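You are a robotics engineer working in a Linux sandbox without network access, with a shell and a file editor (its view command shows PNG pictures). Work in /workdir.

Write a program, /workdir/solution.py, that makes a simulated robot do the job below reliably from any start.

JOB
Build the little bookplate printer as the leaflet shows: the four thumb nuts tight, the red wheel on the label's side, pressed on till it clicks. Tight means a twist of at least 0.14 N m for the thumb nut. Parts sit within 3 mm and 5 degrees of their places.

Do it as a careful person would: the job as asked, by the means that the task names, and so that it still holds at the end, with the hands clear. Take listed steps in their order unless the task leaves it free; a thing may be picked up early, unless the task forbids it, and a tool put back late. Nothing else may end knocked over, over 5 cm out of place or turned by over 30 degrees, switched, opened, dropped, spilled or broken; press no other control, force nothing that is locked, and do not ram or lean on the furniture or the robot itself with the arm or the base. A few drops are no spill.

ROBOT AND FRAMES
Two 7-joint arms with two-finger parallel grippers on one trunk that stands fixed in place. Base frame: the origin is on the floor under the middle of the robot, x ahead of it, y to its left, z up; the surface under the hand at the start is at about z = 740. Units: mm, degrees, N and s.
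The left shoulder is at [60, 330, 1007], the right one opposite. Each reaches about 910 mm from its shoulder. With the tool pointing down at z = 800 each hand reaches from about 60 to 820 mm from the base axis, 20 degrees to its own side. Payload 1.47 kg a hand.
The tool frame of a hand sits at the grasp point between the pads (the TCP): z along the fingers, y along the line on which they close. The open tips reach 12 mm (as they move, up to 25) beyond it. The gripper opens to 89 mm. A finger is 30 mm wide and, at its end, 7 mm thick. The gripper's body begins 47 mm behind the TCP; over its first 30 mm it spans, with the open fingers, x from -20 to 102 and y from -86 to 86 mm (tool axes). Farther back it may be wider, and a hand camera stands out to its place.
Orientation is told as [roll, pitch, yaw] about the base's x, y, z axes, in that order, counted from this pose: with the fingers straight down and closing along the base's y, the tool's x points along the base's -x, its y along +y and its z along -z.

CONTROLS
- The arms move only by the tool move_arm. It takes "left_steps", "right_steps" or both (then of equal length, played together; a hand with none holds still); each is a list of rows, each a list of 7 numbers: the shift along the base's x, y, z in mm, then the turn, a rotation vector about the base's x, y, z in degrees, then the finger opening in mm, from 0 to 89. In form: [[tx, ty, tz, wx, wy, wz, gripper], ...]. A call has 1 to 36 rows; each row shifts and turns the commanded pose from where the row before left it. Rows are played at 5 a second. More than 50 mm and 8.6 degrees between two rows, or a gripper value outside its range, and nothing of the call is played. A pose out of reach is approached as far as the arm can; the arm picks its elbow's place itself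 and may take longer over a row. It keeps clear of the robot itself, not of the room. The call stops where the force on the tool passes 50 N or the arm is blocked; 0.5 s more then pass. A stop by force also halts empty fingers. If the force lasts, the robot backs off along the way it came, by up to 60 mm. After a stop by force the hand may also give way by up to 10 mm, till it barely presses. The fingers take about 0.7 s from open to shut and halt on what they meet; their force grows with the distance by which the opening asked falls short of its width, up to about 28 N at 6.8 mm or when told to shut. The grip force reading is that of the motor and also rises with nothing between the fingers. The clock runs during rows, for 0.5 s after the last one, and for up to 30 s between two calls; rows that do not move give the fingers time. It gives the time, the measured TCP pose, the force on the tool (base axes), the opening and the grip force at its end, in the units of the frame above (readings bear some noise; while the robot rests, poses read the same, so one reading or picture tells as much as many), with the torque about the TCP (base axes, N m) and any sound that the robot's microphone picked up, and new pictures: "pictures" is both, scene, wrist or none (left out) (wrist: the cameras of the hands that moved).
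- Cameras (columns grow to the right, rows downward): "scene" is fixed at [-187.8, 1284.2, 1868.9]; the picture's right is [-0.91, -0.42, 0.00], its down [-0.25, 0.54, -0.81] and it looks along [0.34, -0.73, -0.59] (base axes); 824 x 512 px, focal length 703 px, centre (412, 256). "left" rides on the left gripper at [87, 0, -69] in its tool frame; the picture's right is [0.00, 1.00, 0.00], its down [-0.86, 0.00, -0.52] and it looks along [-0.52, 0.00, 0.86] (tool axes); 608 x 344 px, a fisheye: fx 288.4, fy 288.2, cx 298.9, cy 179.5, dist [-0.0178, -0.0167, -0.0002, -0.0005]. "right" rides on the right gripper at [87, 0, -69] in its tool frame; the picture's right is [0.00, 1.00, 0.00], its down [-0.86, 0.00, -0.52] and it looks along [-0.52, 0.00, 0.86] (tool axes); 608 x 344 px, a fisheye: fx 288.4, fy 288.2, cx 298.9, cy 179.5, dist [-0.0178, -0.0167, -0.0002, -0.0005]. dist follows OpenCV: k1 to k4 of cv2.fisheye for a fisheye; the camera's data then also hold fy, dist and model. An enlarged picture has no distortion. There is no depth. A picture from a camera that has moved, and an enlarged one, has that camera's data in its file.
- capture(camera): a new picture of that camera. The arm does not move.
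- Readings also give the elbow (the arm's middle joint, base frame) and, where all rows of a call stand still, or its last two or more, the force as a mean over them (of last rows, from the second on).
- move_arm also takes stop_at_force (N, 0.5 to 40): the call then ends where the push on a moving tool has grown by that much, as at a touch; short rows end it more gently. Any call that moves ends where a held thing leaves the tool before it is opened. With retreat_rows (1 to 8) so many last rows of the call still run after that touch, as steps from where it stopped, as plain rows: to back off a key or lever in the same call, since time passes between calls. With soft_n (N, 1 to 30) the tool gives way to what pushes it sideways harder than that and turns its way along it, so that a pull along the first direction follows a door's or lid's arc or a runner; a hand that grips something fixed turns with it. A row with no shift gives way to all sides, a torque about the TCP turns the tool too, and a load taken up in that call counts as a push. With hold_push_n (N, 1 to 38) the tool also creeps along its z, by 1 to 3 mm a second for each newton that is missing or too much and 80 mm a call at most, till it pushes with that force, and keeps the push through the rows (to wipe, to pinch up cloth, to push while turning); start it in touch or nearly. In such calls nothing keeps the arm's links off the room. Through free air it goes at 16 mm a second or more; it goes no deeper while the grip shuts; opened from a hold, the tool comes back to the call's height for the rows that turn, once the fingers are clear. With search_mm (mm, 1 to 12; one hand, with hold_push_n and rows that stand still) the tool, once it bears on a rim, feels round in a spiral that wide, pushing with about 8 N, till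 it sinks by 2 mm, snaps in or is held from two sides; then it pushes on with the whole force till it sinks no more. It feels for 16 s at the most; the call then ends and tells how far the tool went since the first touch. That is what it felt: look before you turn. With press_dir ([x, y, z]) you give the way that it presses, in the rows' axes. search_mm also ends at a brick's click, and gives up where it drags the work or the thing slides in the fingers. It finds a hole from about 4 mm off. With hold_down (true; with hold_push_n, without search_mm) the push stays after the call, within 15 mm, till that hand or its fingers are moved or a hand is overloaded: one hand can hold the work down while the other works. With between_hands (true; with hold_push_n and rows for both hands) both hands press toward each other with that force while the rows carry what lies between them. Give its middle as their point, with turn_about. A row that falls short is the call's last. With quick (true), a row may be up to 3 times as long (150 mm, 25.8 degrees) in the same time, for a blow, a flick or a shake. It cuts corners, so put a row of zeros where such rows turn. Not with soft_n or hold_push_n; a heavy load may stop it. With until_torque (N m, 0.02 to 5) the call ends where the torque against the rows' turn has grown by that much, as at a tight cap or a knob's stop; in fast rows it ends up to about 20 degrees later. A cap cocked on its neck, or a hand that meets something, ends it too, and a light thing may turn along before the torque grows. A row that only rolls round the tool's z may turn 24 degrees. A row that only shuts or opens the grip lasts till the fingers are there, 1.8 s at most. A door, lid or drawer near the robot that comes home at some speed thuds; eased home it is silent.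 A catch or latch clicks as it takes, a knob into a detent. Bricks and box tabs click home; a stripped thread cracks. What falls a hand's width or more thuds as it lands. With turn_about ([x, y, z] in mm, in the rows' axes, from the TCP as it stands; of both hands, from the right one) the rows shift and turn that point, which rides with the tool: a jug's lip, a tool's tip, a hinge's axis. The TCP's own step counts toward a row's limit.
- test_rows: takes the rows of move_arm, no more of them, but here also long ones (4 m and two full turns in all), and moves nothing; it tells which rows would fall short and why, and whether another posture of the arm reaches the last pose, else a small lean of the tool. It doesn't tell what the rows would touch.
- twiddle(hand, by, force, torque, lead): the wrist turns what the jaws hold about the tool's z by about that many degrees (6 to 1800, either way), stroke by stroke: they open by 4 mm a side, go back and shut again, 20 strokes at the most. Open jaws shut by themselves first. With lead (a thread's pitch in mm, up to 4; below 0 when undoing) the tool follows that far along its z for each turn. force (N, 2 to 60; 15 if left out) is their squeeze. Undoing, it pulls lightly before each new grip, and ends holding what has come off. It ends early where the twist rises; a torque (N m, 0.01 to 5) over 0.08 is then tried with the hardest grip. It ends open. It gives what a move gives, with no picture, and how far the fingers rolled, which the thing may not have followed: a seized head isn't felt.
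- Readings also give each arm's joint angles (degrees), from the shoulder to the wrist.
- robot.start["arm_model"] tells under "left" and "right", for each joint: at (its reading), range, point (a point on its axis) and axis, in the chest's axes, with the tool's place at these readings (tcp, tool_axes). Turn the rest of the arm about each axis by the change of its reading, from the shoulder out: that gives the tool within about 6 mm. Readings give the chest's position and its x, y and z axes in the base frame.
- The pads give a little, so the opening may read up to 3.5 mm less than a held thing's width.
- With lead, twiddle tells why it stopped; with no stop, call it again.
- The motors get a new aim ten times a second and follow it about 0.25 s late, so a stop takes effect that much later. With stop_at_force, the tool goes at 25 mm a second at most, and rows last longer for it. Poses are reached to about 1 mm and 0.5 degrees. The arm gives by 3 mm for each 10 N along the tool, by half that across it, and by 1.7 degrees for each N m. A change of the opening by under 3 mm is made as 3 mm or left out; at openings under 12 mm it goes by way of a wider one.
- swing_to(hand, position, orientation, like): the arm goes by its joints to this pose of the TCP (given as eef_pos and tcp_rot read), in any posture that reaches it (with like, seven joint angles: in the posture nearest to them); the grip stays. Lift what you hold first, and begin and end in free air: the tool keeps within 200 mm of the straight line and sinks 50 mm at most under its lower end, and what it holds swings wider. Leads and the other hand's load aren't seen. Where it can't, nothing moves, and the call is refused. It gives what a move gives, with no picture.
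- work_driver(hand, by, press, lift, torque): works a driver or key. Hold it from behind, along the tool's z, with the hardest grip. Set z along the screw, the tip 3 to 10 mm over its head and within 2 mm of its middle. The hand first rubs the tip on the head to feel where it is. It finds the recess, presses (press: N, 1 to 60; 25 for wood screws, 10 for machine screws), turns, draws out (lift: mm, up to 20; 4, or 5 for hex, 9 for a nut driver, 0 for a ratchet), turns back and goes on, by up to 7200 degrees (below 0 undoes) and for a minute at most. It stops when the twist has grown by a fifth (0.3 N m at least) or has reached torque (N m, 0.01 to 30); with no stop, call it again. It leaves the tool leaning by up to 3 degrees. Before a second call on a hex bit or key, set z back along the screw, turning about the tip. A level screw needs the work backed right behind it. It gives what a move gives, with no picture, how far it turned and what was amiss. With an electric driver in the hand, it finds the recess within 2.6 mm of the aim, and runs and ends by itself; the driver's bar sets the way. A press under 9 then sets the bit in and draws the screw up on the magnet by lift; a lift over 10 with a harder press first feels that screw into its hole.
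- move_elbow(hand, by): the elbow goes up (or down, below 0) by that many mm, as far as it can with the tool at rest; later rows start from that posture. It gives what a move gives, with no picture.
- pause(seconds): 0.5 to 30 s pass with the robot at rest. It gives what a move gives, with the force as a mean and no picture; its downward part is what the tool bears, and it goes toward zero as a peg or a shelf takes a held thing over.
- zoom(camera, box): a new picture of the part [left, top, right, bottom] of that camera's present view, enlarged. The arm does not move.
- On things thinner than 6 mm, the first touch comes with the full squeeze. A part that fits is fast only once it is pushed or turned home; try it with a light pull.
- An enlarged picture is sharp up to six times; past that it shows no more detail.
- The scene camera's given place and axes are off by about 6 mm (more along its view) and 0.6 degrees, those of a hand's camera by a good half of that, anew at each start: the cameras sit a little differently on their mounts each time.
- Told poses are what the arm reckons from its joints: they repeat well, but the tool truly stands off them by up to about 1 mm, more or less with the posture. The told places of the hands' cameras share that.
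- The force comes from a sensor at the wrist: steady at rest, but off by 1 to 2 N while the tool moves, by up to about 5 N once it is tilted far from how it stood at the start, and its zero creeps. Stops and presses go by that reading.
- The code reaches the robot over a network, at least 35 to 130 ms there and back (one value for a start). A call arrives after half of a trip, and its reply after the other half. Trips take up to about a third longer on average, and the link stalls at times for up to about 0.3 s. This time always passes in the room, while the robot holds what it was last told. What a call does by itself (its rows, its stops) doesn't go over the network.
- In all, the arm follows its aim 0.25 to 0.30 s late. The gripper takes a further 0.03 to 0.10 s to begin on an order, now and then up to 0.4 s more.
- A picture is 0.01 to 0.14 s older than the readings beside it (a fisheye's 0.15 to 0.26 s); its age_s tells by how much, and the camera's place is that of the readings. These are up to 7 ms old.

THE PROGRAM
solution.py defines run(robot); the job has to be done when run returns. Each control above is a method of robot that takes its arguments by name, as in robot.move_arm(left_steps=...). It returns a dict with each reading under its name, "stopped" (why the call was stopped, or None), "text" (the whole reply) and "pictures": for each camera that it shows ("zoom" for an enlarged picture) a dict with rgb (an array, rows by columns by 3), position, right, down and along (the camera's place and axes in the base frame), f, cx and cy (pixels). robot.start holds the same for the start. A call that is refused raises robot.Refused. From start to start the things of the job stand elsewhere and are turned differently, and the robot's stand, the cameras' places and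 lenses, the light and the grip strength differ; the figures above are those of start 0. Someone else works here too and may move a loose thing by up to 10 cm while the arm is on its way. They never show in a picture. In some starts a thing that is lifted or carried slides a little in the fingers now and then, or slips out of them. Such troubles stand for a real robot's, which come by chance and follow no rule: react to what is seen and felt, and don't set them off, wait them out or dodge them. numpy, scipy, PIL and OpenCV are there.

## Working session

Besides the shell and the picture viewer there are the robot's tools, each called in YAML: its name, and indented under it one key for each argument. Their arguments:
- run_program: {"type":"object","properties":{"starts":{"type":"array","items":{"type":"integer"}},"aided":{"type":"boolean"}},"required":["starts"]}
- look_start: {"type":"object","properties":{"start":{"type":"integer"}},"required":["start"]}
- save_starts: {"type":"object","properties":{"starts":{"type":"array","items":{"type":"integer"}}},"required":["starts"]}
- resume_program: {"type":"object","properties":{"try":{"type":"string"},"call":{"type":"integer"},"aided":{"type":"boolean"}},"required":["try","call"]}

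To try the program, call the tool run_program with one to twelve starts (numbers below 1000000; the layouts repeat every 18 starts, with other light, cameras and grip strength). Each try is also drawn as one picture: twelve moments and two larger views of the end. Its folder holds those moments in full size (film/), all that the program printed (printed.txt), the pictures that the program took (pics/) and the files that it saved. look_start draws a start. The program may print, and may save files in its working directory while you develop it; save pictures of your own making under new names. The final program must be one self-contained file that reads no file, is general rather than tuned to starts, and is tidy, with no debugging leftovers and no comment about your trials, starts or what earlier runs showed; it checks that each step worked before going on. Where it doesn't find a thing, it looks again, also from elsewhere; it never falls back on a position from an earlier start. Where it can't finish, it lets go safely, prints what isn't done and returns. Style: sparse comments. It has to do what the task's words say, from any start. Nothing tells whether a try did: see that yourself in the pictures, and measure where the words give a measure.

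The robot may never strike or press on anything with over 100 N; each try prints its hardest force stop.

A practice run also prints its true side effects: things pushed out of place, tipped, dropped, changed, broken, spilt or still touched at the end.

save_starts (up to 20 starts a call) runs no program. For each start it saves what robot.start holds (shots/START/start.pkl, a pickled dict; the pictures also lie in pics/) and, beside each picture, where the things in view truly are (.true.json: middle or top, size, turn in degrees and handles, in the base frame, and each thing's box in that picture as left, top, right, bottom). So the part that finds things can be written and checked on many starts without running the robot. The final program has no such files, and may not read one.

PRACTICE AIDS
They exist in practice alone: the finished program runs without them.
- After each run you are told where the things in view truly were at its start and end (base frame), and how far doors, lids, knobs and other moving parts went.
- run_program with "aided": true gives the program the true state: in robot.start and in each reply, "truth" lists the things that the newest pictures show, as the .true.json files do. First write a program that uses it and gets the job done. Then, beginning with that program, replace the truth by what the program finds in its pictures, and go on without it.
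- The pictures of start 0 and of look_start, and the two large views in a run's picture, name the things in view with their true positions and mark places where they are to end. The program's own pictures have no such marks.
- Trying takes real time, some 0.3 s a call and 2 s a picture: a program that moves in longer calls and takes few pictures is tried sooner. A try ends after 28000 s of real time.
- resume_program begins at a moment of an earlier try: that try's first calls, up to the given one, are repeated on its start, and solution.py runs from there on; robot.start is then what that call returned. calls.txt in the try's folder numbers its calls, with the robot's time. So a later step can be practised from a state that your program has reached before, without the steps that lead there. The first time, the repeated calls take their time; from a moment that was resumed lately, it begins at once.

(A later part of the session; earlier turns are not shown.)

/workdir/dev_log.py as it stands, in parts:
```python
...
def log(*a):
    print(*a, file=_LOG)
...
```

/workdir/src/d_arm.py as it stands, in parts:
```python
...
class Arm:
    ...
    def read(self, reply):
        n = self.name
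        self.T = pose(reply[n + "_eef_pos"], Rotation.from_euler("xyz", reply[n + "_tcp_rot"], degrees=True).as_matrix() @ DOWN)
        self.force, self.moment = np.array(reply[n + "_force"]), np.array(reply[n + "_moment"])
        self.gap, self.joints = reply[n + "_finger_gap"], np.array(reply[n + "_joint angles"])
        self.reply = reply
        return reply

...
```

run_program:
  starts: [0,15,2,12,8,13]

```text
start 0: the program ran to its end; ended at 1381 s after 388 calls; force stops 0; side effects: none; picture: runs/022_start0/film.png
truly, at the start (base frame, mm): printer base middle [535.0, -60.0, 805.0], turned -90.0 degrees; lower bearing middle [535.0, 78.0, 760.0], turned -171.0 degrees; lower bearing middle [446.0, 288.0, 760.0], turned -40.0 degrees; side block middle [585.0, 245.0, 772.0], turned -90.0 degrees; side block middle [383.0, 89.0, 772.0], turned 55.0 degrees; bearing cap middle [398.0, 392.0, 748.0], turned -1.0 degrees; bearing cap middle [504.0, 150.0, 757.0], turned -45.0 degrees; short roller middle [550.0, -300.0, 767.0], turned -90.0 degrees; long roller middle [537.0, -225.0, 767.0], turned -90.0 degrees; bed plate middle [395.0, -320.0, 761.0], turned -90.0 degrees; felt pad middle [388.0, -60.0, 759.0], turned -90.0 degrees; thumb nut middle [441.0, 48.0, 755.0], turned -90.0 degrees; thumb nut middle [353.0, 168.0, 755.0], turned -169.0 degrees; thumb nut middle [332.0, 295.0, 750.0], turned -38.0 degrees; thumb nut middle [575.0, 338.0, 755.0], turned 65.0 degrees; hand wheel middle [600.0, -422.0, 763.0], turned 67.0 degrees
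truly, at the end (base frame, mm): printer base middle [535.0, -60.0, 805.0], turned -90.0 degrees; lower bearing middle [578.0, -60.0, 774.0], turned 89.0 degrees; lower bearing middle [492.0, -60.0, 774.0], turned -90.0 degrees; side block middle [492.0, -60.0, 808.0], turned -90.0 degrees; side block middle [579.0, -60.0, 808.0], turned 90.0 degrees; bearing cap middle [493.0, -60.0, 839.0], turned -91.0 degrees; bearing cap middle [579.0, -60.0, 839.0], turned -90.0 degrees; short roller middle [537.0, -60.0, 784.0], turned -90.0 degrees; long roller middle [526.0, -60.0, 830.0], turned -90.0 degrees; bed plate middle [535.0, -61.0, 805.0], turned -90.0 degrees; felt pad middle [535.0, -60.0, 811.0], turned -90.0 degrees; thumb nut middle [492.0, -90.0, 854.0], turned -106.0 degrees; thumb nut middle [579.0, -30.0, 854.0], turned -170.0 degrees; thumb nut middle [493.0, -30.0, 854.0], turned 159.0 degrees; thumb nut middle [578.0, -90.0, 854.0], turned -115.0 degrees; hand wheel middle [460.0, -60.0, 830.0], turned 90.0 degrees
Trouble: a nut did not come tight
Trouble: no wheel could be taken up
The printer is built.

start 15: the program ran to its end; ended at 1878 s after 754 calls; force stops 0; side effects: none; picture: runs/022_start15/film.png
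truly, at the start (base frame, mm): printer base middle [685.0, -60.0, 805.0], turned -90.0 degrees; lower bearing middle [735.0, 125.0, 760.0], turned -90.0 degrees; lower bearing middle [621.0, 178.0, 760.0], turned -63.0 degrees; side block middle [712.0, 234.0, 772.0], turned -137.0 degrees; side block middle [670.0, 125.0, 772.0], turned -90.0 degrees; bearing cap middle [529.0, 258.0, 757.0], turned 86.0 degrees; bearing cap middle [628.0, 345.0, 757.0], turned -104.0 degrees; short roller middle [700.0, -300.0, 767.0], turned -90.0 degrees; long roller middle [687.0, -225.0, 767.0], turned -90.0 degrees; bed plate middle [545.0, -320.0, 761.0], turned -90.0 degrees; felt pad middle [538.0, -60.0, 759.0], turned -90.0 degrees; thumb nut middle [695.0, 344.0, 755.0], turned -19.0 degrees; thumb nut middle [525.0, 352.0, 755.0], turned -111.0 degrees; thumb nut middle [622.0, 104.0, 755.0], turned -3.0 degrees; thumb nut middle [577.0, 336.0, 755.0], turned 53.0 degrees; hand wheel middle [663.0, -399.0, 763.0], turned -44.0 degrees
truly, at the end (base frame, mm): printer base middle [644.0, -71.0, 805.0], turned -89.0 degrees; lower bearing middle [687.0, -70.0, 774.0], turned 90.0 degrees; lower bearing middle [602.0, -71.0, 774.0], turned -89.0 degrees; side block middle [688.0, -70.0, 808.0], turned 91.0 degrees; side block middle [601.0, -71.0, 808.0], turned -89.0 degrees; bearing cap middle [688.0, -70.0, 839.0], turned 91.0 degrees; bearing cap middle [602.0, -71.0, 839.0], turned 91.0 degrees; short roller middle [645.0, -71.0, 784.0], turned -90.0 degrees; long roller middle [634.0, -71.0, 830.0], turned -90.0 degrees; bed plate middle [644.0, -71.0, 805.0], turned 91.0 degrees; felt pad middle [644.0, -70.0, 811.0], turned -89.0 degrees; thumb nut middle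 [601.0, -41.0, 854.0], turned -51.0 degrees; thumb nut middle [687.0, -101.0, 854.0], turned -6.0 degrees; thumb nut middle [687.0, -41.0, 854.0], turned -16.0 degrees; thumb nut middle [601.0, -101.0, 854.0], turned 24.0 degrees; hand wheel middle [569.0, -71.0, 830.0], turned 90.0 degrees
Trouble: the block does not go in
Trouble: the block does not go in
Trouble: the cap slipped out of the fingers
Trouble: the cap does not go in
The printer is built.

start 2: the program ran to its end; ended at 2185 s after 741 calls; force stops 0; side effects: none; picture: runs/022_start2/film.png
truly, at the start (base frame, mm): printer base middle [609.0, -57.0, 805.0], turned 105.0 degrees; lower bearing middle [653.0, 143.0, 760.0], turned -176.0 degrees; lower bearing middle [538.0, 137.0, 760.0], turned 74.0 degrees; side block middle [708.0, 279.0, 772.0], turned 95.0 degrees; side block middle [447.0, 346.0, 772.0], turned 74.0 degrees; bearing cap middle [557.0, 367.0, 756.0], turned -97.0 degrees; bearing cap middle [506.0, 371.0, 756.0], turned -86.0 degrees; short roller middle [650.0, -300.0, 767.0], turned -90.0 degrees; long roller middle [637.0, -225.0, 767.0], turned -90.0 degrees; bed plate middle [495.0, -320.0, 761.0], turned -90.0 degrees; felt pad middle [488.0, -60.0, 759.0], turned -90.0 degrees; thumb nut middle [499.0, 218.0, 755.0], turned -74.0 degrees; thumb nut middle [432.0, 88.0, 751.0], turned -116.0 degrees; thumb nut middle [608.0, 354.0, 755.0], turned -38.0 degrees; thumb nut middle [658.0, 249.0, 755.0], turned 44.0 degrees; hand wheel middle [626.0, -445.0, 763.0], turned -92.0 degrees
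truly, at the end (base frame, mm): printer base middle [594.0, -59.0, 805.0], turned 90.0 degrees; lower bearing middle [637.0, -58.0, 774.0], turned 90.0 degrees; lower bearing middle [550.0, -59.0, 774.0], turned 90.0 degrees; side block middle [637.0, -59.0, 808.0], turned 91.0 degrees; side block middle [551.0, -59.0, 808.0], turned -89.0 degrees; bearing cap middle [550.0, -59.0, 839.0], turned 91.0 degrees; bearing cap middle [637.0, -59.0, 839.0], turned 90.0 degrees; short roller middle [594.0, -59.0, 784.0], turned -90.0 degrees; long roller middle [606.0, -59.0, 830.0], turned 90.0 degrees; bed plate middle [593.0, -59.0, 805.0], turned 91.0 degrees; felt pad middle [593.0, -59.0, 811.0], turned -89.0 degrees; thumb nut middle [637.0, -29.0, 854.0], turned -96.0 degrees; thumb nut middle [637.0, -89.0, 854.0], turned 81.0 degrees; thumb nut middle [551.0, -89.0, 854.0], turned -67.0 degrees; thumb nut middle [551.0, -29.0, 854.0], turned 84.0 degrees; hand wheel middle [633.0, -420.0, 778.0], turned -180.0 degrees
Trouble: no wheel could be taken up
Trouble: no wheel could be taken up
Trouble: no wheel could be taken up
Trouble: no wheel could be taken up
Trouble: no wheel could be taken up
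Trouble: no wheel could be taken up
Trouble: no wheel could be taken up
Trouble: no wheel could be taken up
Stopped: gave up on the wheel - not done: wheel

start 12: the program ran to its end; ended at 1507 s after 538 calls; force stops 0; side effects: none; picture: runs/022_start12/film.png
truly, at the start (base frame, mm): printer base middle [685.0, 40.0, 805.0], turned -90.0 degrees; lower bearing middle [740.0, 283.0, 760.0], turned 108.0 degrees; lower bearing middle [725.0, 403.0, 760.0], turned 173.0 degrees; side block middle [519.0, 332.0, 772.0], turned 172.0 degrees; side block middle [571.0, 135.0, 772.0], turned 158.0 degrees; bearing cap middle [658.0, 394.0, 757.0], turned -94.0 degrees; bearing cap middle [528.0, 482.0, 754.0], turned 151.0 degrees; short roller middle [700.0, -200.0, 767.0], turned -90.0 degrees; long roller middle [687.0, -125.0, 767.0], turned -90.0 degrees; bed plate middle [545.0, -220.0, 761.0], turned -90.0 degrees; felt pad middle [538.0, 40.0, 759.0], turned -90.0 degrees; thumb nut middle [625.0, 280.0, 755.0], turned 16.0 degrees; thumb nut middle [629.0, 192.0, 755.0], turned 2.0 degrees; thumb nut middle [672.0, 242.0, 755.0], turned -124.0 degrees; thumb nut middle [540.0, 424.0, 755.0], turned 179.0 degrees; hand wheel middle [713.0, -263.0, 763.0], turned -168.0 degrees
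truly, at the end (base frame, mm): printer base middle [647.0, 55.0, 805.0], turned -90.0 degrees; lower bearing middle [689.0, 56.0, 774.0], turned 90.0 degrees; lower bearing middle [603.0, 56.0, 774.0], turned 90.0 degrees; side block middle [691.0, 56.0, 808.0], turned 90.0 degrees; side block middle [604.0, 56.0, 808.0], turned -90.0 degrees; bearing cap middle [691.0, 56.0, 839.0], turned 90.0 degrees; bearing cap middle [604.0, 56.0, 839.0], turned 89.0 degrees; short roller middle [647.0, 56.0, 784.0], turned -90.0 degrees; long roller middle [637.0, 56.0, 830.0], turned -91.0 degrees; bed plate middle [647.0, 58.0, 805.0], turned -91.0 degrees; felt pad middle [647.0, 54.0, 811.0], turned -91.0 degrees; thumb nut middle [690.0, 85.0, 854.0], turned 6.0 degrees; thumb nut middle [604.0, 86.0, 854.0], turned -74.0 degrees; thumb nut middle [604.0, 26.0, 854.0], turned -142.0 degrees; thumb nut middle [690.0, 25.0, 854.0], turned 144.0 degrees; hand wheel middle [572.0, 57.0, 830.0], turned 89.0 degrees
Trouble: the cap does not go in
The printer is built.

start 8: the program ran to its end; ended at 1410 s after 507 calls; force stops 0; side effects: none; picture: runs/022_start8/film.png
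truly, at the start (base frame, mm): printer base middle [502.0, 28.0, 805.0], turned -83.0 degrees; lower bearing middle [580.0, 204.0, 760.0], turned 120.0 degrees; lower bearing middle [387.0, 466.0, 760.0], turned 36.0 degrees; side block middle [495.0, 421.0, 772.0], turned -72.0 degrees; side block middle [518.0, 207.0, 772.0], turned -94.0 degrees; bearing cap middle [468.0, 309.0, 757.0], turned -26.0 degrees; bearing cap middle [537.0, 316.0, 757.0], turned -84.0 degrees; short roller middle [546.0, -196.0, 767.0], turned -90.0 degrees; long roller middle [534.0, -121.0, 767.0], turned -90.0 degrees; bed plate middle [391.0, -215.0, 761.0], turned -90.0 degrees; felt pad middle [385.0, 45.0, 759.0], turned -90.0 degrees; thumb nut middle [325.0, 308.0, 752.0], turned -86.0 degrees; thumb nut middle [456.0, 226.0, 755.0], turned -19.0 degrees; thumb nut middle [331.0, 367.0, 751.0], turned -56.0 degrees; thumb nut middle [365.0, 170.0, 755.0], turned -94.0 degrees; hand wheel middle [477.0, -360.0, 763.0], turned 47.0 degrees
truly, at the end (base frame, mm): printer base middle [502.0, 29.0, 805.0], turned -83.0 degrees; lower bearing middle [460.0, 24.0, 774.0], turned 97.0 degrees; lower bearing middle [545.0, 34.0, 774.0], turned -83.0 degrees; side block middle [460.0, 23.0, 808.0], turned -83.0 degrees; side block middle [545.0, 34.0, 808.0], turned -83.0 degrees; bearing cap middle [545.0, 34.0, 839.0], turned -83.0 degrees; bearing cap middle [460.0, 23.0, 839.0], turned -83.0 degrees; short roller middle [503.0, 29.0, 784.0], turned -83.0 degrees; long roller middle [491.0, 27.0, 830.0], turned -83.0 degrees; bed plate middle [502.0, 28.0, 805.0], turned -83.0 degrees; felt pad middle [503.0, 29.0, 811.0], turned -83.0 degrees; thumb nut middle [325.0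, 308.0, 752.0], turned -86.0 degrees; thumb nut middle [463.0, -6.0, 854.0], turned -59.0 degrees; thumb nut middle [549.0, 4.0, 854.0], turned -167.0 degrees; thumb nut middle [541.0, 64.0, 854.0], turned -91.0 degrees; hand wheel middle [477.0, -360.0, 763.0], turned 47.0 degrees
Trouble: the arm did not get there
Trouble: the arm did not get there
Trouble: the arm did not get there
Trouble: the arm did not get there
Trouble: the arm did not get there
Trouble: the arm did not get there
Trouble: the arm did not get there
Trouble: the arm did not get there
Stopped: gave up on the nut - not done: nut, wheel

start 13: the program ran to its end; ended at 1257 s after 366 calls; force stops 0; side effects: none; picture: runs/022_start13/film.png
truly, at the start (base frame, mm): printer base middle [585.0, 90.0, 805.0], turned -90.0 degrees; lower bearing middle [385.0, 443.0, 759.0], turned 116.0 degrees; lower bearing middle [530.0, 517.0, 760.0], turned 175.0 degrees; side block middle [571.0, 464.0, 772.0], turned -180.0 degrees; side block middle [462.0, 183.0, 772.0], turned 18.0 degrees; bearing cap middle [568.0, 341.0, 757.0], turned -5.0 degrees; bearing cap middle [459.0, 373.0, 757.0], turned 102.0 degrees; short roller middle [600.0, -150.0, 767.0], turned -90.0 degrees; long roller middle [587.0, -75.0, 767.0], turned -90.0 degrees; bed plate middle [445.0, -170.0, 761.0], turned -90.0 degrees; felt pad middle [438.0, 90.0, 759.0], turned -90.0 degrees; thumb nut middle [403.0, 348.0, 755.0], turned -46.0 degrees; thumb nut middle [623.0, 412.0, 755.0], turned -131.0 degrees; thumb nut middle [428.0, 529.0, 748.0], turned -104.0 degrees; thumb nut middle [461.0, 289.0, 755.0], turned 125.0 degrees; hand wheel middle [665.0, -228.0, 763.0], turned 53.0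 degrees
truly, at the end (base frame, mm): printer base middle [585.0, 91.0, 805.0], turned -90.0 degrees; lower bearing middle [542.0, 91.0, 774.0], turned 90.0 degrees; lower bearing middle [629.0, 91.0, 774.0], turned 90.0 degrees; side block middle [629.0, 91.0, 808.0], turned 90.0 degrees; side block middle [542.0, 91.0, 808.0], turned 90.0 degrees; bearing cap middle [629.0, 91.0, 839.0], turned -90.0 degrees; bearing cap middle [543.0, 91.0, 839.0], turned 90.0 degrees; short roller middle [586.0, 91.0, 784.0], turned -90.0 degrees; long roller middle [576.0, 92.0, 830.0], turned -90.0 degrees; bed plate middle [585.0, 90.0, 805.0], turned -90.0 degrees; felt pad middle [586.0, 90.0, 811.0], turned -90.0 degrees; thumb nut middle [628.0, 120.0, 854.0], turned -61.0 degrees; thumb nut middle [628.0, 60.0, 854.0], turned 64.0 degrees; thumb nut middle [542.0, 121.0, 854.0], turned -38.0 degrees; thumb nut middle [542.0, 61.0, 854.0], turned 94.0 degrees; hand wheel middle [510.0, 92.0, 830.0], turned 90.0 degrees
Trouble: a nut did not come tight
The printer is built.
```

```bash
cd /workdir && for s in 0 13; do n=$(grep -n "did not come tight" runs/022_start$s/log.txt | head -1 | cut -d: -f1); sed -n "$((n-14)),$((n+4))p" runs/022_start$s/log.txt | cut -c1-330; tail -n +$n runs/022_start$s/log.txt | grep -E "^(find nut|confirm nut|found|twiddled|look nut|STATE|nut touch)" | head -n 14 | cut -c1-170; echo ----; done
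```

```text
    554.4 l [490.9 -90.5 896.6] yaw 134.8 [-0.3 -0. ] F [-0.4  0.  -0.5] M [-0.03 -0.07  0.  ] gap 24.8 q [ 29  30  19  89 -11  62   6] 
  view 71 left [490.9 -90.5 896.6] 24.8
base [535.2  -59.79 749.  ] [ -0.03   0.03 -89.83] 0.90
  view 72 left [490.9 -90.5 896.6] 24.8
in hand nut [-0.03 -0.04 -0.58] [-0.03 -0.12 -0.  ] 0.98
    556.3 l [491.9 -89.2 890.8] yaw 135.3 [ 0.1 -0.2] F [-0.4  0.  -0.5] M [-0.03 -0.07  0.  ] gap 24.8 q [ 29  31  19  90 -11  62   6] 
    557.8 l [491.8 -89.4 882.5] yaw 135.3 [-0.1  0.5] F [-0.5 -0.2  0.1] M [-0.02 -0.1   0.  ] gap 24.0 q [ 29  31  19  91 -11  60   6] stopped in row 4 (left hand): the force on the tool changed by as much as was asked; the commanded pose now lies on the row's line, as far along as the tool got
nut touch [-0.19  0.3   8.18]
    621.0 l [492.1 -89.5 879.9] yaw -44.8 [-0.2 -0.4] F [-0.6  0.1 -0.2] M [-0.02 -0.1   0.  ] gap 37.2 q [   8   39   47   90  -30   64 -162] fingers rolled: 1080.0 | strokes: 7
twiddled 5.6
    680.6 l [492.9 -89.8 877.7] yaw -44.6 [-1.  -0.6] F [-0.7  0.1  0.1] M [-0.04 -0.13 -0.01] gap 36.4 q [   8   39   46   90  -29   63 -163] fingers rolled: 900.0 | strokes: 6
twiddled 3.4
    705.0 l [492.4 -89.3 877.7] yaw 5.9 [-1.1  0.5] F [-0.4 -0.1  0.2] M [-0.01 -0.09  0.  ] gap 36.4 q [  14   35   37   91  -22   61 -117] fingers rolled: 141.0 | strokes: 3 | stopped: the twist at the wrist rose to the torque asked for
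twiddled 3.4
TROUBLE a nut did not come tight
    706.0 l [492.5 -89.3 877.7] yaw 5.9 [-1.1  0.5] F [-0.6 -0.1  0.1] M [-0.01 -0.11  0.  ] gap 36.4 q [  14   35   37   91  -22   61 -117] 
    707.5 l [492.3 -88.6 908. ] yaw 5.9 [-1.1  0.5] F [-0.3  0.   0. ] M [-0.01 -0.07 -0.02] gap 36.4 q [  14   33   38   89  -21   65 -118] 
    708.3 l [492.3 -88.6 907.8] yaw 5.9 [-1.1  0.5] F [-0.3 -0.2  0.1] M [ 0.02 -0.06 -0.01] gap 36.4 q [  14   33   38   89  -21   65 -118] 
travel left [ 428.92 -111.74 1003.74] cost 0 top 1004
confirm nut [574.94 337.94 757.5 ] [ 0.11 -0.06  0.  ] 0.96 True
confirm nut [329.5  295.   752.61] [-1.03  0.53 -0.66] 0.88 False
confirm nut [491.03 -89.59 855.55] [-1.25  0.33  0.05] 0.82 True
found in place nut [-0.33 -1.25  0.05]
look nut [491.23 -89.92 854.3 ] [ 0.2  -0.32 -1.25] [0. 0. 0.] 0.98 True
nut touch [ 0.   0.  -1.2]
twiddled -1.4
STATE nut2 clock 768.6
look nut [575.07 338.2  757.5 ] [0.13 0.26 0.  ] [-0.  0. -0.] 0.95 True
nut touch [ 0.58 -0.12  7.81]
twiddled 3.6
twiddled 1.2
twiddled 0.2
STATE nut3 clock 954.4
----
    752.9 l [627.2  61.2 897.6] yaw 165.1 [-0.  -0.1] F [ 0.8 -0.9 -0.4] M [0.13 0.11 0.  ] gap 25.7 q [ 13  36  17  80 -11  66  16] 
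  view 76 left [627.2  61.2 897.6] 25.7
base [584.18  89.92 748.96] [ -0.07  -0.01 -89.94] 0.88
  view 77 left [627.2  61.2 897.6] 25.7
in hand nut [-0.06 -0.09 -0.53] [-0.33  0.02  0.  ] 0.86
    754.7 l [628.   60.1 892.3] yaw 165.1 [-0.2  0.4] F [ 0.6 -0.7 -0.4] M [0.11 0.08 0.  ] gap 25.7 q [ 13  36  17  81 -11  64  17] 
    756.2 l [628.1  59.9 883.4] yaw 165.1 [-0.3  0.3] F [ 0.9 -0.6  0.5] M [0.07 0.1  0.02] gap 25.1 q [ 14  36  16  82 -11  64  17] stopped in row 4 (left hand): the force on the tool changed by as much as was asked; the commanded pose now lies on the row's line, as far along as the tool got
nut touch [0.73 0.2  8.33]
    818.4 l [627.7  60.3 881. ] yaw -15.6 [-0.1 -0.8] F [ 0.8 -0.9 -0.2] M [0.13 0.12 0.  ] gap 38.3 q [  -2   41   39   82  -27   66 -155] fingers rolled: 1080.0 | strokes: 7
twiddled 5.9
    878.3 l [628.4  60.3 878.4] yaw -25.7 [-0.7 -0.5] F [ 0.8 -0.6  0.1] M [0.09 0.12 0.  ] gap 37.3 q [  -3   42   39   82  -27   66 -166] fingers rolled: 910.0 | strokes: 6
twiddled 3.3
    902.7 l [628.1  60.9 878.1] yaw 40.6 [-1.1  0.3] F [ 0.9 -0.8  0. ] M [0.12 0.14 0.  ] gap 36.3 q [   5   38   28   83  -18   63 -104] fingers rolled: 140.0 | strokes: 3 | stopped: the twist at the wrist rose to the torque asked for
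twiddled 3.0
TROUBLE a nut did not come tight
    903.6 l [628.1  60.9 878.1] yaw 40.6 [-1.1  0.3] F [ 0.9 -0.9  0. ] M [0.13 0.13 0.  ] gap 36.3 q [   5   38   28   83  -18   63 -104] 
    905.0 l [627.8  61.3 908.1] yaw 40.6 [-1.1  0.3] F [ 0.8 -0.9  0. ] M [ 0.13  0.12 -0.01] gap 36.3 q [   5   36   28   81  -17   67 -105] 
    905.8 l [627.8  61.4 907.9] yaw 40.6 [-1.1  0.3] F [ 0.8 -0.8  0. ] M [ 0.12  0.12 -0.01] gap 36.3 q [   5   36   28   81  -17   67 -105] 
travel left [ 485.42   39.4  1008.04] cost 0 top 1008
confirm nut [428.27 530.83 753.  ] [0.03 0.7  0.47] 0.93 False
confirm nut [627.63  60.57 856.61] [0.43 0.61 1.11] 0.65 True
found in place nut [-0.61  0.43  1.11]
look nut [627.57  60.43 855.59] [-0.06 -0.14 -1.01] [0. 0. 0.] 0.97 True
nut touch [0.   0.   0.09]
twiddled -0.0
STATE nut3 clock 968.7
look nut [428.51 530.15 750.6 ] [ 0.24 -0.68 -2.41] [ 0.18 -0.58  0.83] 0.98 False
look nut [428.67 531.23 750.23] [ 0.15  1.08 -0.37] [ 0.49  0.57 -0.69] 0.91 False
look nut [500.63 467.02 757.5 ] [ 0.   -0.31 -0.  ] [ 0. -0. -0.] 0.99 True
nut touch [-0.47  0.25  7.98]
twiddled 5.5
twiddled 2.5
twiddled 1.9
----
```

```bash
cd /workdir && n=$(grep -n "did not get there" runs/022_start8/log.txt | head -1 | cut -d: -f1); sed -n "$((n-16)),$((n+2))p" runs/022_start8/log.txt | cut -c1-260; echo -----; n=$(grep -n "===== wheel" runs/022_start2/log.txt | head -1 | cut -d: -f1); tail -n +$n runs/022_start2/log.txt | grep -vE '^ +[0-9.]+ [lr] \[|^  view|settle|^travel' | head -n 24 | cut -c1-200; echo ----; n=$(grep -n "===== wheel" runs/022_start0/log.txt | head -1 | cut -d: -f1); tail -n +$n runs/022_start0/log.txt | grep -vE '^ +[0-9.]+ [lr] \[|^  view|settle|^travel' | head -n 34 | cut -c1-200
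```

```text
    922.8 l [548.4   4.  877.7] yaw 34.8 [-0.8  0.2] F [-1.3  0.8  0.1] M [-0.12 -0.18 -0.03] gap 36.5 q [   7   31   32   96  -18   58 -100] fingers rolled: 141.0 | strokes: 3 | stopped: the twist at the wrist rose to the torque asked for
twiddled 2.4
    923.8 l [548.5   4.1 877.7] yaw 34.8 [-0.8  0.2] F [-1.3  0.9 -0.1] M [-0.12 -0.18 -0.03] gap 39.2 q [   7   31   32   96  -18   58 -100] 
    925.2 l [548.4   4.5 917.6] yaw 34.8 [-0.8  0.2] F [-1.   0.5 -0.2] M [-0.05 -0.14 -0.02] gap 39.2 q [   7   28   33   93  -16   64 -101] 
STATE nut3 clock 925.2
===== nut
plan nut None
aside nut [323.08 307.66 752.8 ] [-1.  0. -0.] -> [529.21 303.18 760.58] [-0.59  0.    0.81] [0. 0. 1.] 25.7 13.2 right 25.5 pitch 30 24
travel left [ 330.  480. 1060.] cost 0 top 1060
    933.2 l [ 329.9  480.  1060.3] yaw 90.2 [0.2 0.2] F [-1.5  0.9 -0.5] M [-0.13 -0.22 -0.02] gap 39.2 q [ -28  -33    0  132    0   82 -119] 
travel right [277.14 304.51 832.56] cost 0 top 1059
    938.7 r [282.1 242.6 850.4] yaw -3.6 [ -0.  -27.6] F [ 0.1  0.1 -0.1] M [-0.02  0.01 -0.01] gap 39.2 q [ 53  36  30  94 -53  62 -69] 
travel right [ 330. -480. 1060.] cost 0 top 1060
    944.6 r [ 331.2 -479.3 1059.5] yaw -89.8 [ 0.1 -0.2] F [0.6 0.3 0.6] M [-0.05  0.11  0.  ] gap 39.2 q [   5  -38  -24  132  -15   84 -103] 
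travel right [277.14 304.51 832.56] cost 0 top 1060
    950.0 r [280.3 238.2 851.1] yaw -4.4 [  0.  -27.6] F [0.4 0.1 0.7] M [-0.01  0.1  -0.01] gap 39.2 q [ 52  36  32  95 -54  63 -68] 
TROUBLE the arm did not get there
    951.1 r [280.5 237.7 851.2] yaw -4.4 [  0.  -27.6] F [ 0.6 -0.1  0.6] M [0.01 0.13 0.01] gap 39.2 q [ 52  36  32  95 -54  63 -68] 
    951.9 r [280.1 237.7 852.1] yaw -4.4 [  0.  -27.6] F [0.5 0.  0.7] M [-0.01  0.12 -0.01] gap 39.2 q [ 52  36  32  95 -54  63 -68] 
-----
===== wheel
plan wheel None
aside wheel [ 624.94 -445.64  769.5 ] [0. 0. 1.] -> [ 630.04 -427.32  777.96] [0. 1. 0.] [0. 1. 0.] 38.7 17.5 right 58 pitch 40 50
look wheel [ 625.93 -444.51  769.5 ] [1.   1.14 0.  ] [ 0.  0. -0.] 0.85 True
in hand wheel [ 1.28  0.08 -0.94] [-0.02 -2.2  -0.02] 0.95
plan wheel ('18.2', array([ 630.04, -427.32,  777.96]), 'right', array([-13.16,   0.  ,   2.21]), array([0.94, 0.  , 0.34]), (72, 72), 178)
look wheel [ 632.56 -427.21  778.  ] [2.52 0.11 0.04] [   0.     -0.   -179.78] 0.74 True
plan wheel ('18.5', array([ 632.56, -427.21,  778.  ]), 'right', array([-13.16,   0.  ,   2.21]), array([0.94, 0.  , 0.34]), (72, 72), 178)
look wheel [ 632.35 -427.35  778.  ] [-0.21 -0.14  0.  ] [  -0.      0.   -179.96] 0.88 True
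plan wheel ('18.2', array([ 632.35, -427.35,  778.  ]), 'right', array([-13.16,   0.  ,   2.21]), array([0.94, 0.  , 0.34]), (72, 72), 178)
look wheel [ 632.54 -427.29  778.  ] [0.19 0.06 0.  ] [  0.    -0.   179.95] 0.74 True
plan wheel ('18.5', array([ 632.54, -427.29,  778.  ]), 'right', array([-13.16,   0.  ,   2.21]), array([0.94, 0.  , 0.34]), (72, 72), 178)
look wheel [ 632.41 -427.59  778.  ] [-0.13 -0.3   0.  ] [  -0.     -0.   -179.98] 0.87 True
plan wheel ('18.2', array([ 632.41, -427.59,  778.  ]), 'right', array([-13.16,   0.  ,   2.21]), array([0.94, 0.  , 0.34]), (72, 72), 178)
look wheel [ 632.38 -427.15  778.  ] [-0.03  0.44  0.  ] [   0.      0.   -179.97] 0.74 True
plan wheel ('18.5', array([ 632.38, -427.15,  778.  ]), 'right', array([-13.16,   0.  ,   2.21]), array([0.94, 0.  , 0.34]), (72, 72), 178)
look wheel [ 632.48 -427.53  778.  ] [ 0.1  -0.38  0.  ] [ -0.    -0.   179.97] 0.87 True
plan wheel ('18.2', array([ 632.48, -427.53,  778.  ]), 'right', array([-13.16,   0.  ,   2.21]), array([0.94, 0.  , 0.34]), (72, 72), 178)
look wheel [ 632.65 -427.3   778.  ] [0.17 0.23 0.  ] [   0.      0.   -179.94] 0.75 True
TROUBLE no wheel could be taken up
swing right [-104.9  -59.9   44.4  128.4   37.6   99.7 -161.2]
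confirm wheel [ 631.91 -427.29  778.  ] [-0.74  0.01  0.  ] 0.86 True
plan wheel ('18.2', array([ 631.91, -427.29,  778.  ]), 'right', array([-13.16,   0.  ,   2.21]), array([0.94, 0.  , 0.34]), (72, 72), 178)
look wheel [ 632.1  -427.78  778.  ] [ 0.19 -0.49  0.  ] [   0.      0.   -179.81] 0.73 True
----
===== wheel
plan wheel ('17.0', array([ 598.96, -421.38,  769.5 ]), 'right', array([ 2.38, -8.88,  9.19]), array([-0.18,  0.68, -0.71]), (72, 72), 186)
look wheel [ 600.07 -422.26  770.05] [ 1.11 -0.88  0.55] [-180.      0.01   -0.  ] 0.77 True
plan wheel None
aside wheel [ 600.07 -422.26  770.05] [ 0. -0. -1.] -> [ 529.58 -420.29  777.96] [-0.5   0.87  0.  ] [-0.5   0.87  0.  ] 35.1 17.5 right 58 pitch 40 50
look wheel [ 599.41 -421.01  769.5 ] [-0.66  1.25 -0.55] [180.  -0.  -0.] 0.89 True
plan wheel ('17.0', array([ 599.41, -421.01,  769.5 ]), 'right', array([ 2.38, -8.88,  9.19]), array([-0.18,  0.68, -0.71]), (72, 72), 186)
look wheel [ 599.88 -422.11  769.89] [ 0.47 -1.1   0.39] [-180.    0.    0.] 0.76 True
plan wheel None
aside wheel [ 599.88 -422.11  769.89] [ 0. -0. -1.] -> [ 529.58 -420.29  777.96] [-0.5  -0.87  0.  ] [-0.5  -0.87  0.  ] 35.6 17.5 right 58 pitch 40 50
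look wheel [ 599.63 -422.29  769.5 ] [-0.25 -0.18 -0.39] [-180.   -0.    0.] 0.90 True
plan wheel ('17.0', array([ 599.63, -422.29,  769.5 ]), 'right', array([ 2.38, -8.88,  9.19]), array([-0.18,  0.68, -0.71]), (72, 72), 186)
look wheel [ 599.84 -421.99  770.02] [0.21 0.3  0.52] [180.  -0.  -0.] 0.78 True
plan wheel None
aside wheel [ 599.84 -421.99  770.02] [ 0. -0. -1.] -> [ 529.58 -420.29  777.96] [-0.5   0.87  0.  ] [-0.5   0.87  0.  ] 35.1 17.5 right 58 pitch 40 50
look wheel [ 599.43 -421.34  769.5 ] [-0.41  0.66 -0.52] [180.  -0.  -0.] 0.87 True
plan wheel ('17.0', array([ 599.43, -421.34,  769.5 ]), 'right', array([ 2.38, -8.88,  9.19]), array([-0.18,  0.68, -0.71]), (72, 72), 186)
look wheel [ 599.84 -422.1   769.87] [ 0.41 -0.77  0.37] [-180.    0.    0.] 0.79 True
plan wheel None
aside wheel [ 599.84 -422.1   769.87] [ 0. -0. -1.] -> [ 529.58 -420.29  777.96] [-0.5  -0.87  0.  ] [-0.5  -0.87  0.  ] 35.6 17.5 right 58 pitch 40 50
look wheel [ 599.59 -422.15  769.5 ] [-0.25 -0.04 -0.37] [-180.   -0.    0.] 0.86 True
TROUBLE no wheel could be taken up
swing right [ 117.6   37.3 -156.1  131.3   14.5   83.9 -134.7]
confirm wheel [ 599.34 -421.43  769.5 ] [-0.25  0.72  0.  ] 0.82 True
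plan wheel ('17.0', array([ 599.34, -421.43,  769.5 ]), 'right', array([ 2.38, -8.88,  9.19]), array([-0.18,  0.68, -0.71]), (72, 72), 186)
look wheel [ 599.8  -422.08  769.86] [ 0.47 -0.65  0.36] [-180.    0.   -0.] 0.77 True
plan wheel None
aside wheel [ 599.8  -422.08  769.86] [ 0. -0. -1.] -> [ 529.58 -420.29  777.96] [-0.5   0.87  0.  ] [-0.5   0.87  0.  ] 35.1 17.5 right 58 pitch 40 50
look wheel [ 599.53 -420.89  769.5 ] [-0.27  1.19 -0.36] [180.   0.  -0.] 0.89 True
plan wheel ('17.0', array([ 599.53, -420.89,  769.5 ]), 'right', array([ 2.38, -8.88,  9.19]), array([-0.18,  0.68, -0.71]), (72, 72), 186)
look wheel [ 599.43 -420.44  769.5 ] [-0.1   0.45  0.  ] [-0.  0. -0.] 0.75 True
base [534.42 -60.01 748.58] [  0.03  -0.06 -90.03] 0.68
in hand wheel [ 0.54  0.03 -1.12] [-0.28  0.07  0.28] 0.73
wheel touch 1.1849841696916392 [-1.19 -0.09 -1.18]
```

```bash
cd /workdir && grep -n -B2 "look wheel" runs/022_start0/log.txt | grep -E "view|settle" | head -4;  grep -n -B2 "look wheel" runs/022_start2/log.txt | grep -E "view|settle" | head -6; grep -A8 "found in place nut" runs/022_start0/log.txt | tail -n 3 | cut -c1-100; grep -B1 "twiddled -1.4" runs/022_start0/log.txt | cut -c100-300;  grep -B1 "twiddled -0.0" runs/022_start13/log.txt | cut -c100-300
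python3 - <<'E'
import re,cv2,numpy as np
ims=[]
for run,ks in (('022_start0',(0,1)),('022_start2',(1,2))):
    L=open(f'/workdir/runs/{run}/log.txt').read().split('\n')
    ns=[int(L[i-2].split()[1]) for i,l in enumerate(L) if l.startswith('look wheel')]
    for k in ks:
        i=cv2.imread(f'/workdir/runs/{run}/v/{ns[k]:03d}.png'); print(run,ns[k]); ims.append(cv2.resize(i,(520,520)))
cv2.imwrite('/workdir/tmp/o.png',np.vstack([np.hstack(ims[:2]),np.hstack(ims[2:])]))
E
```

```text
627-  view 93 right [ 614.6 -478.2  828.1] 72.4
628-   settle wheel 0.73/0.77f 0.77/0.77f
634-  view 94 right [ 572.3 -469.4  836.5] 72.4
635-   settle wheel 0.71/0.71f 0.89/0.89f
728-  view 98 right [ 625.2 -389.6  834.9] 72.5
729-   settle wheel 0.85/0.87f 0.72/0.72f
746-  view 100 right [ 630.2 -405.8  857.6] 71.5
747-   settle wheel 0.69/0.75f 0.77/0.74f
752-  view 101 right [ 632.4 -448.8  857.5] 71.5
753-   settle wheel 0.75/0.72f 0.91/0.88f
    749.5 r [491.4 -90.1 898.7] yaw 210.0 [-0.  -0.2] F [ 0.3 -0.4 -0.8] M [0.07 0.05 0.02] gap 39.3
    751.1 r [491.5 -90.  874.1] yaw 210.0 [0.  0.2] F [ 0.4 -0.3 -0.4] M [0.06 0.07 0.  ] gap 39.3 q
    752.5 r [491.4 -89.8 874.3] yaw 210.0 [0.  0.2] F [-0.4  0.2 -0.6] M [0.09 0.05 0.  ] gap 26.0 q
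q [ 28  11   1 120   0  49  23] fingers rolled: 21.0 | strokes: 2 | stopped: the twist at the wrist rose to the torque asked for

3 q [ -2  42  38  81 -27  66  -9] fingers rolled: 17.0 | strokes: 2 | stopped: the twist at the wrist rose to the torque asked for

022_start0 93
022_start0 94
022_start2 100
022_start2 101
```

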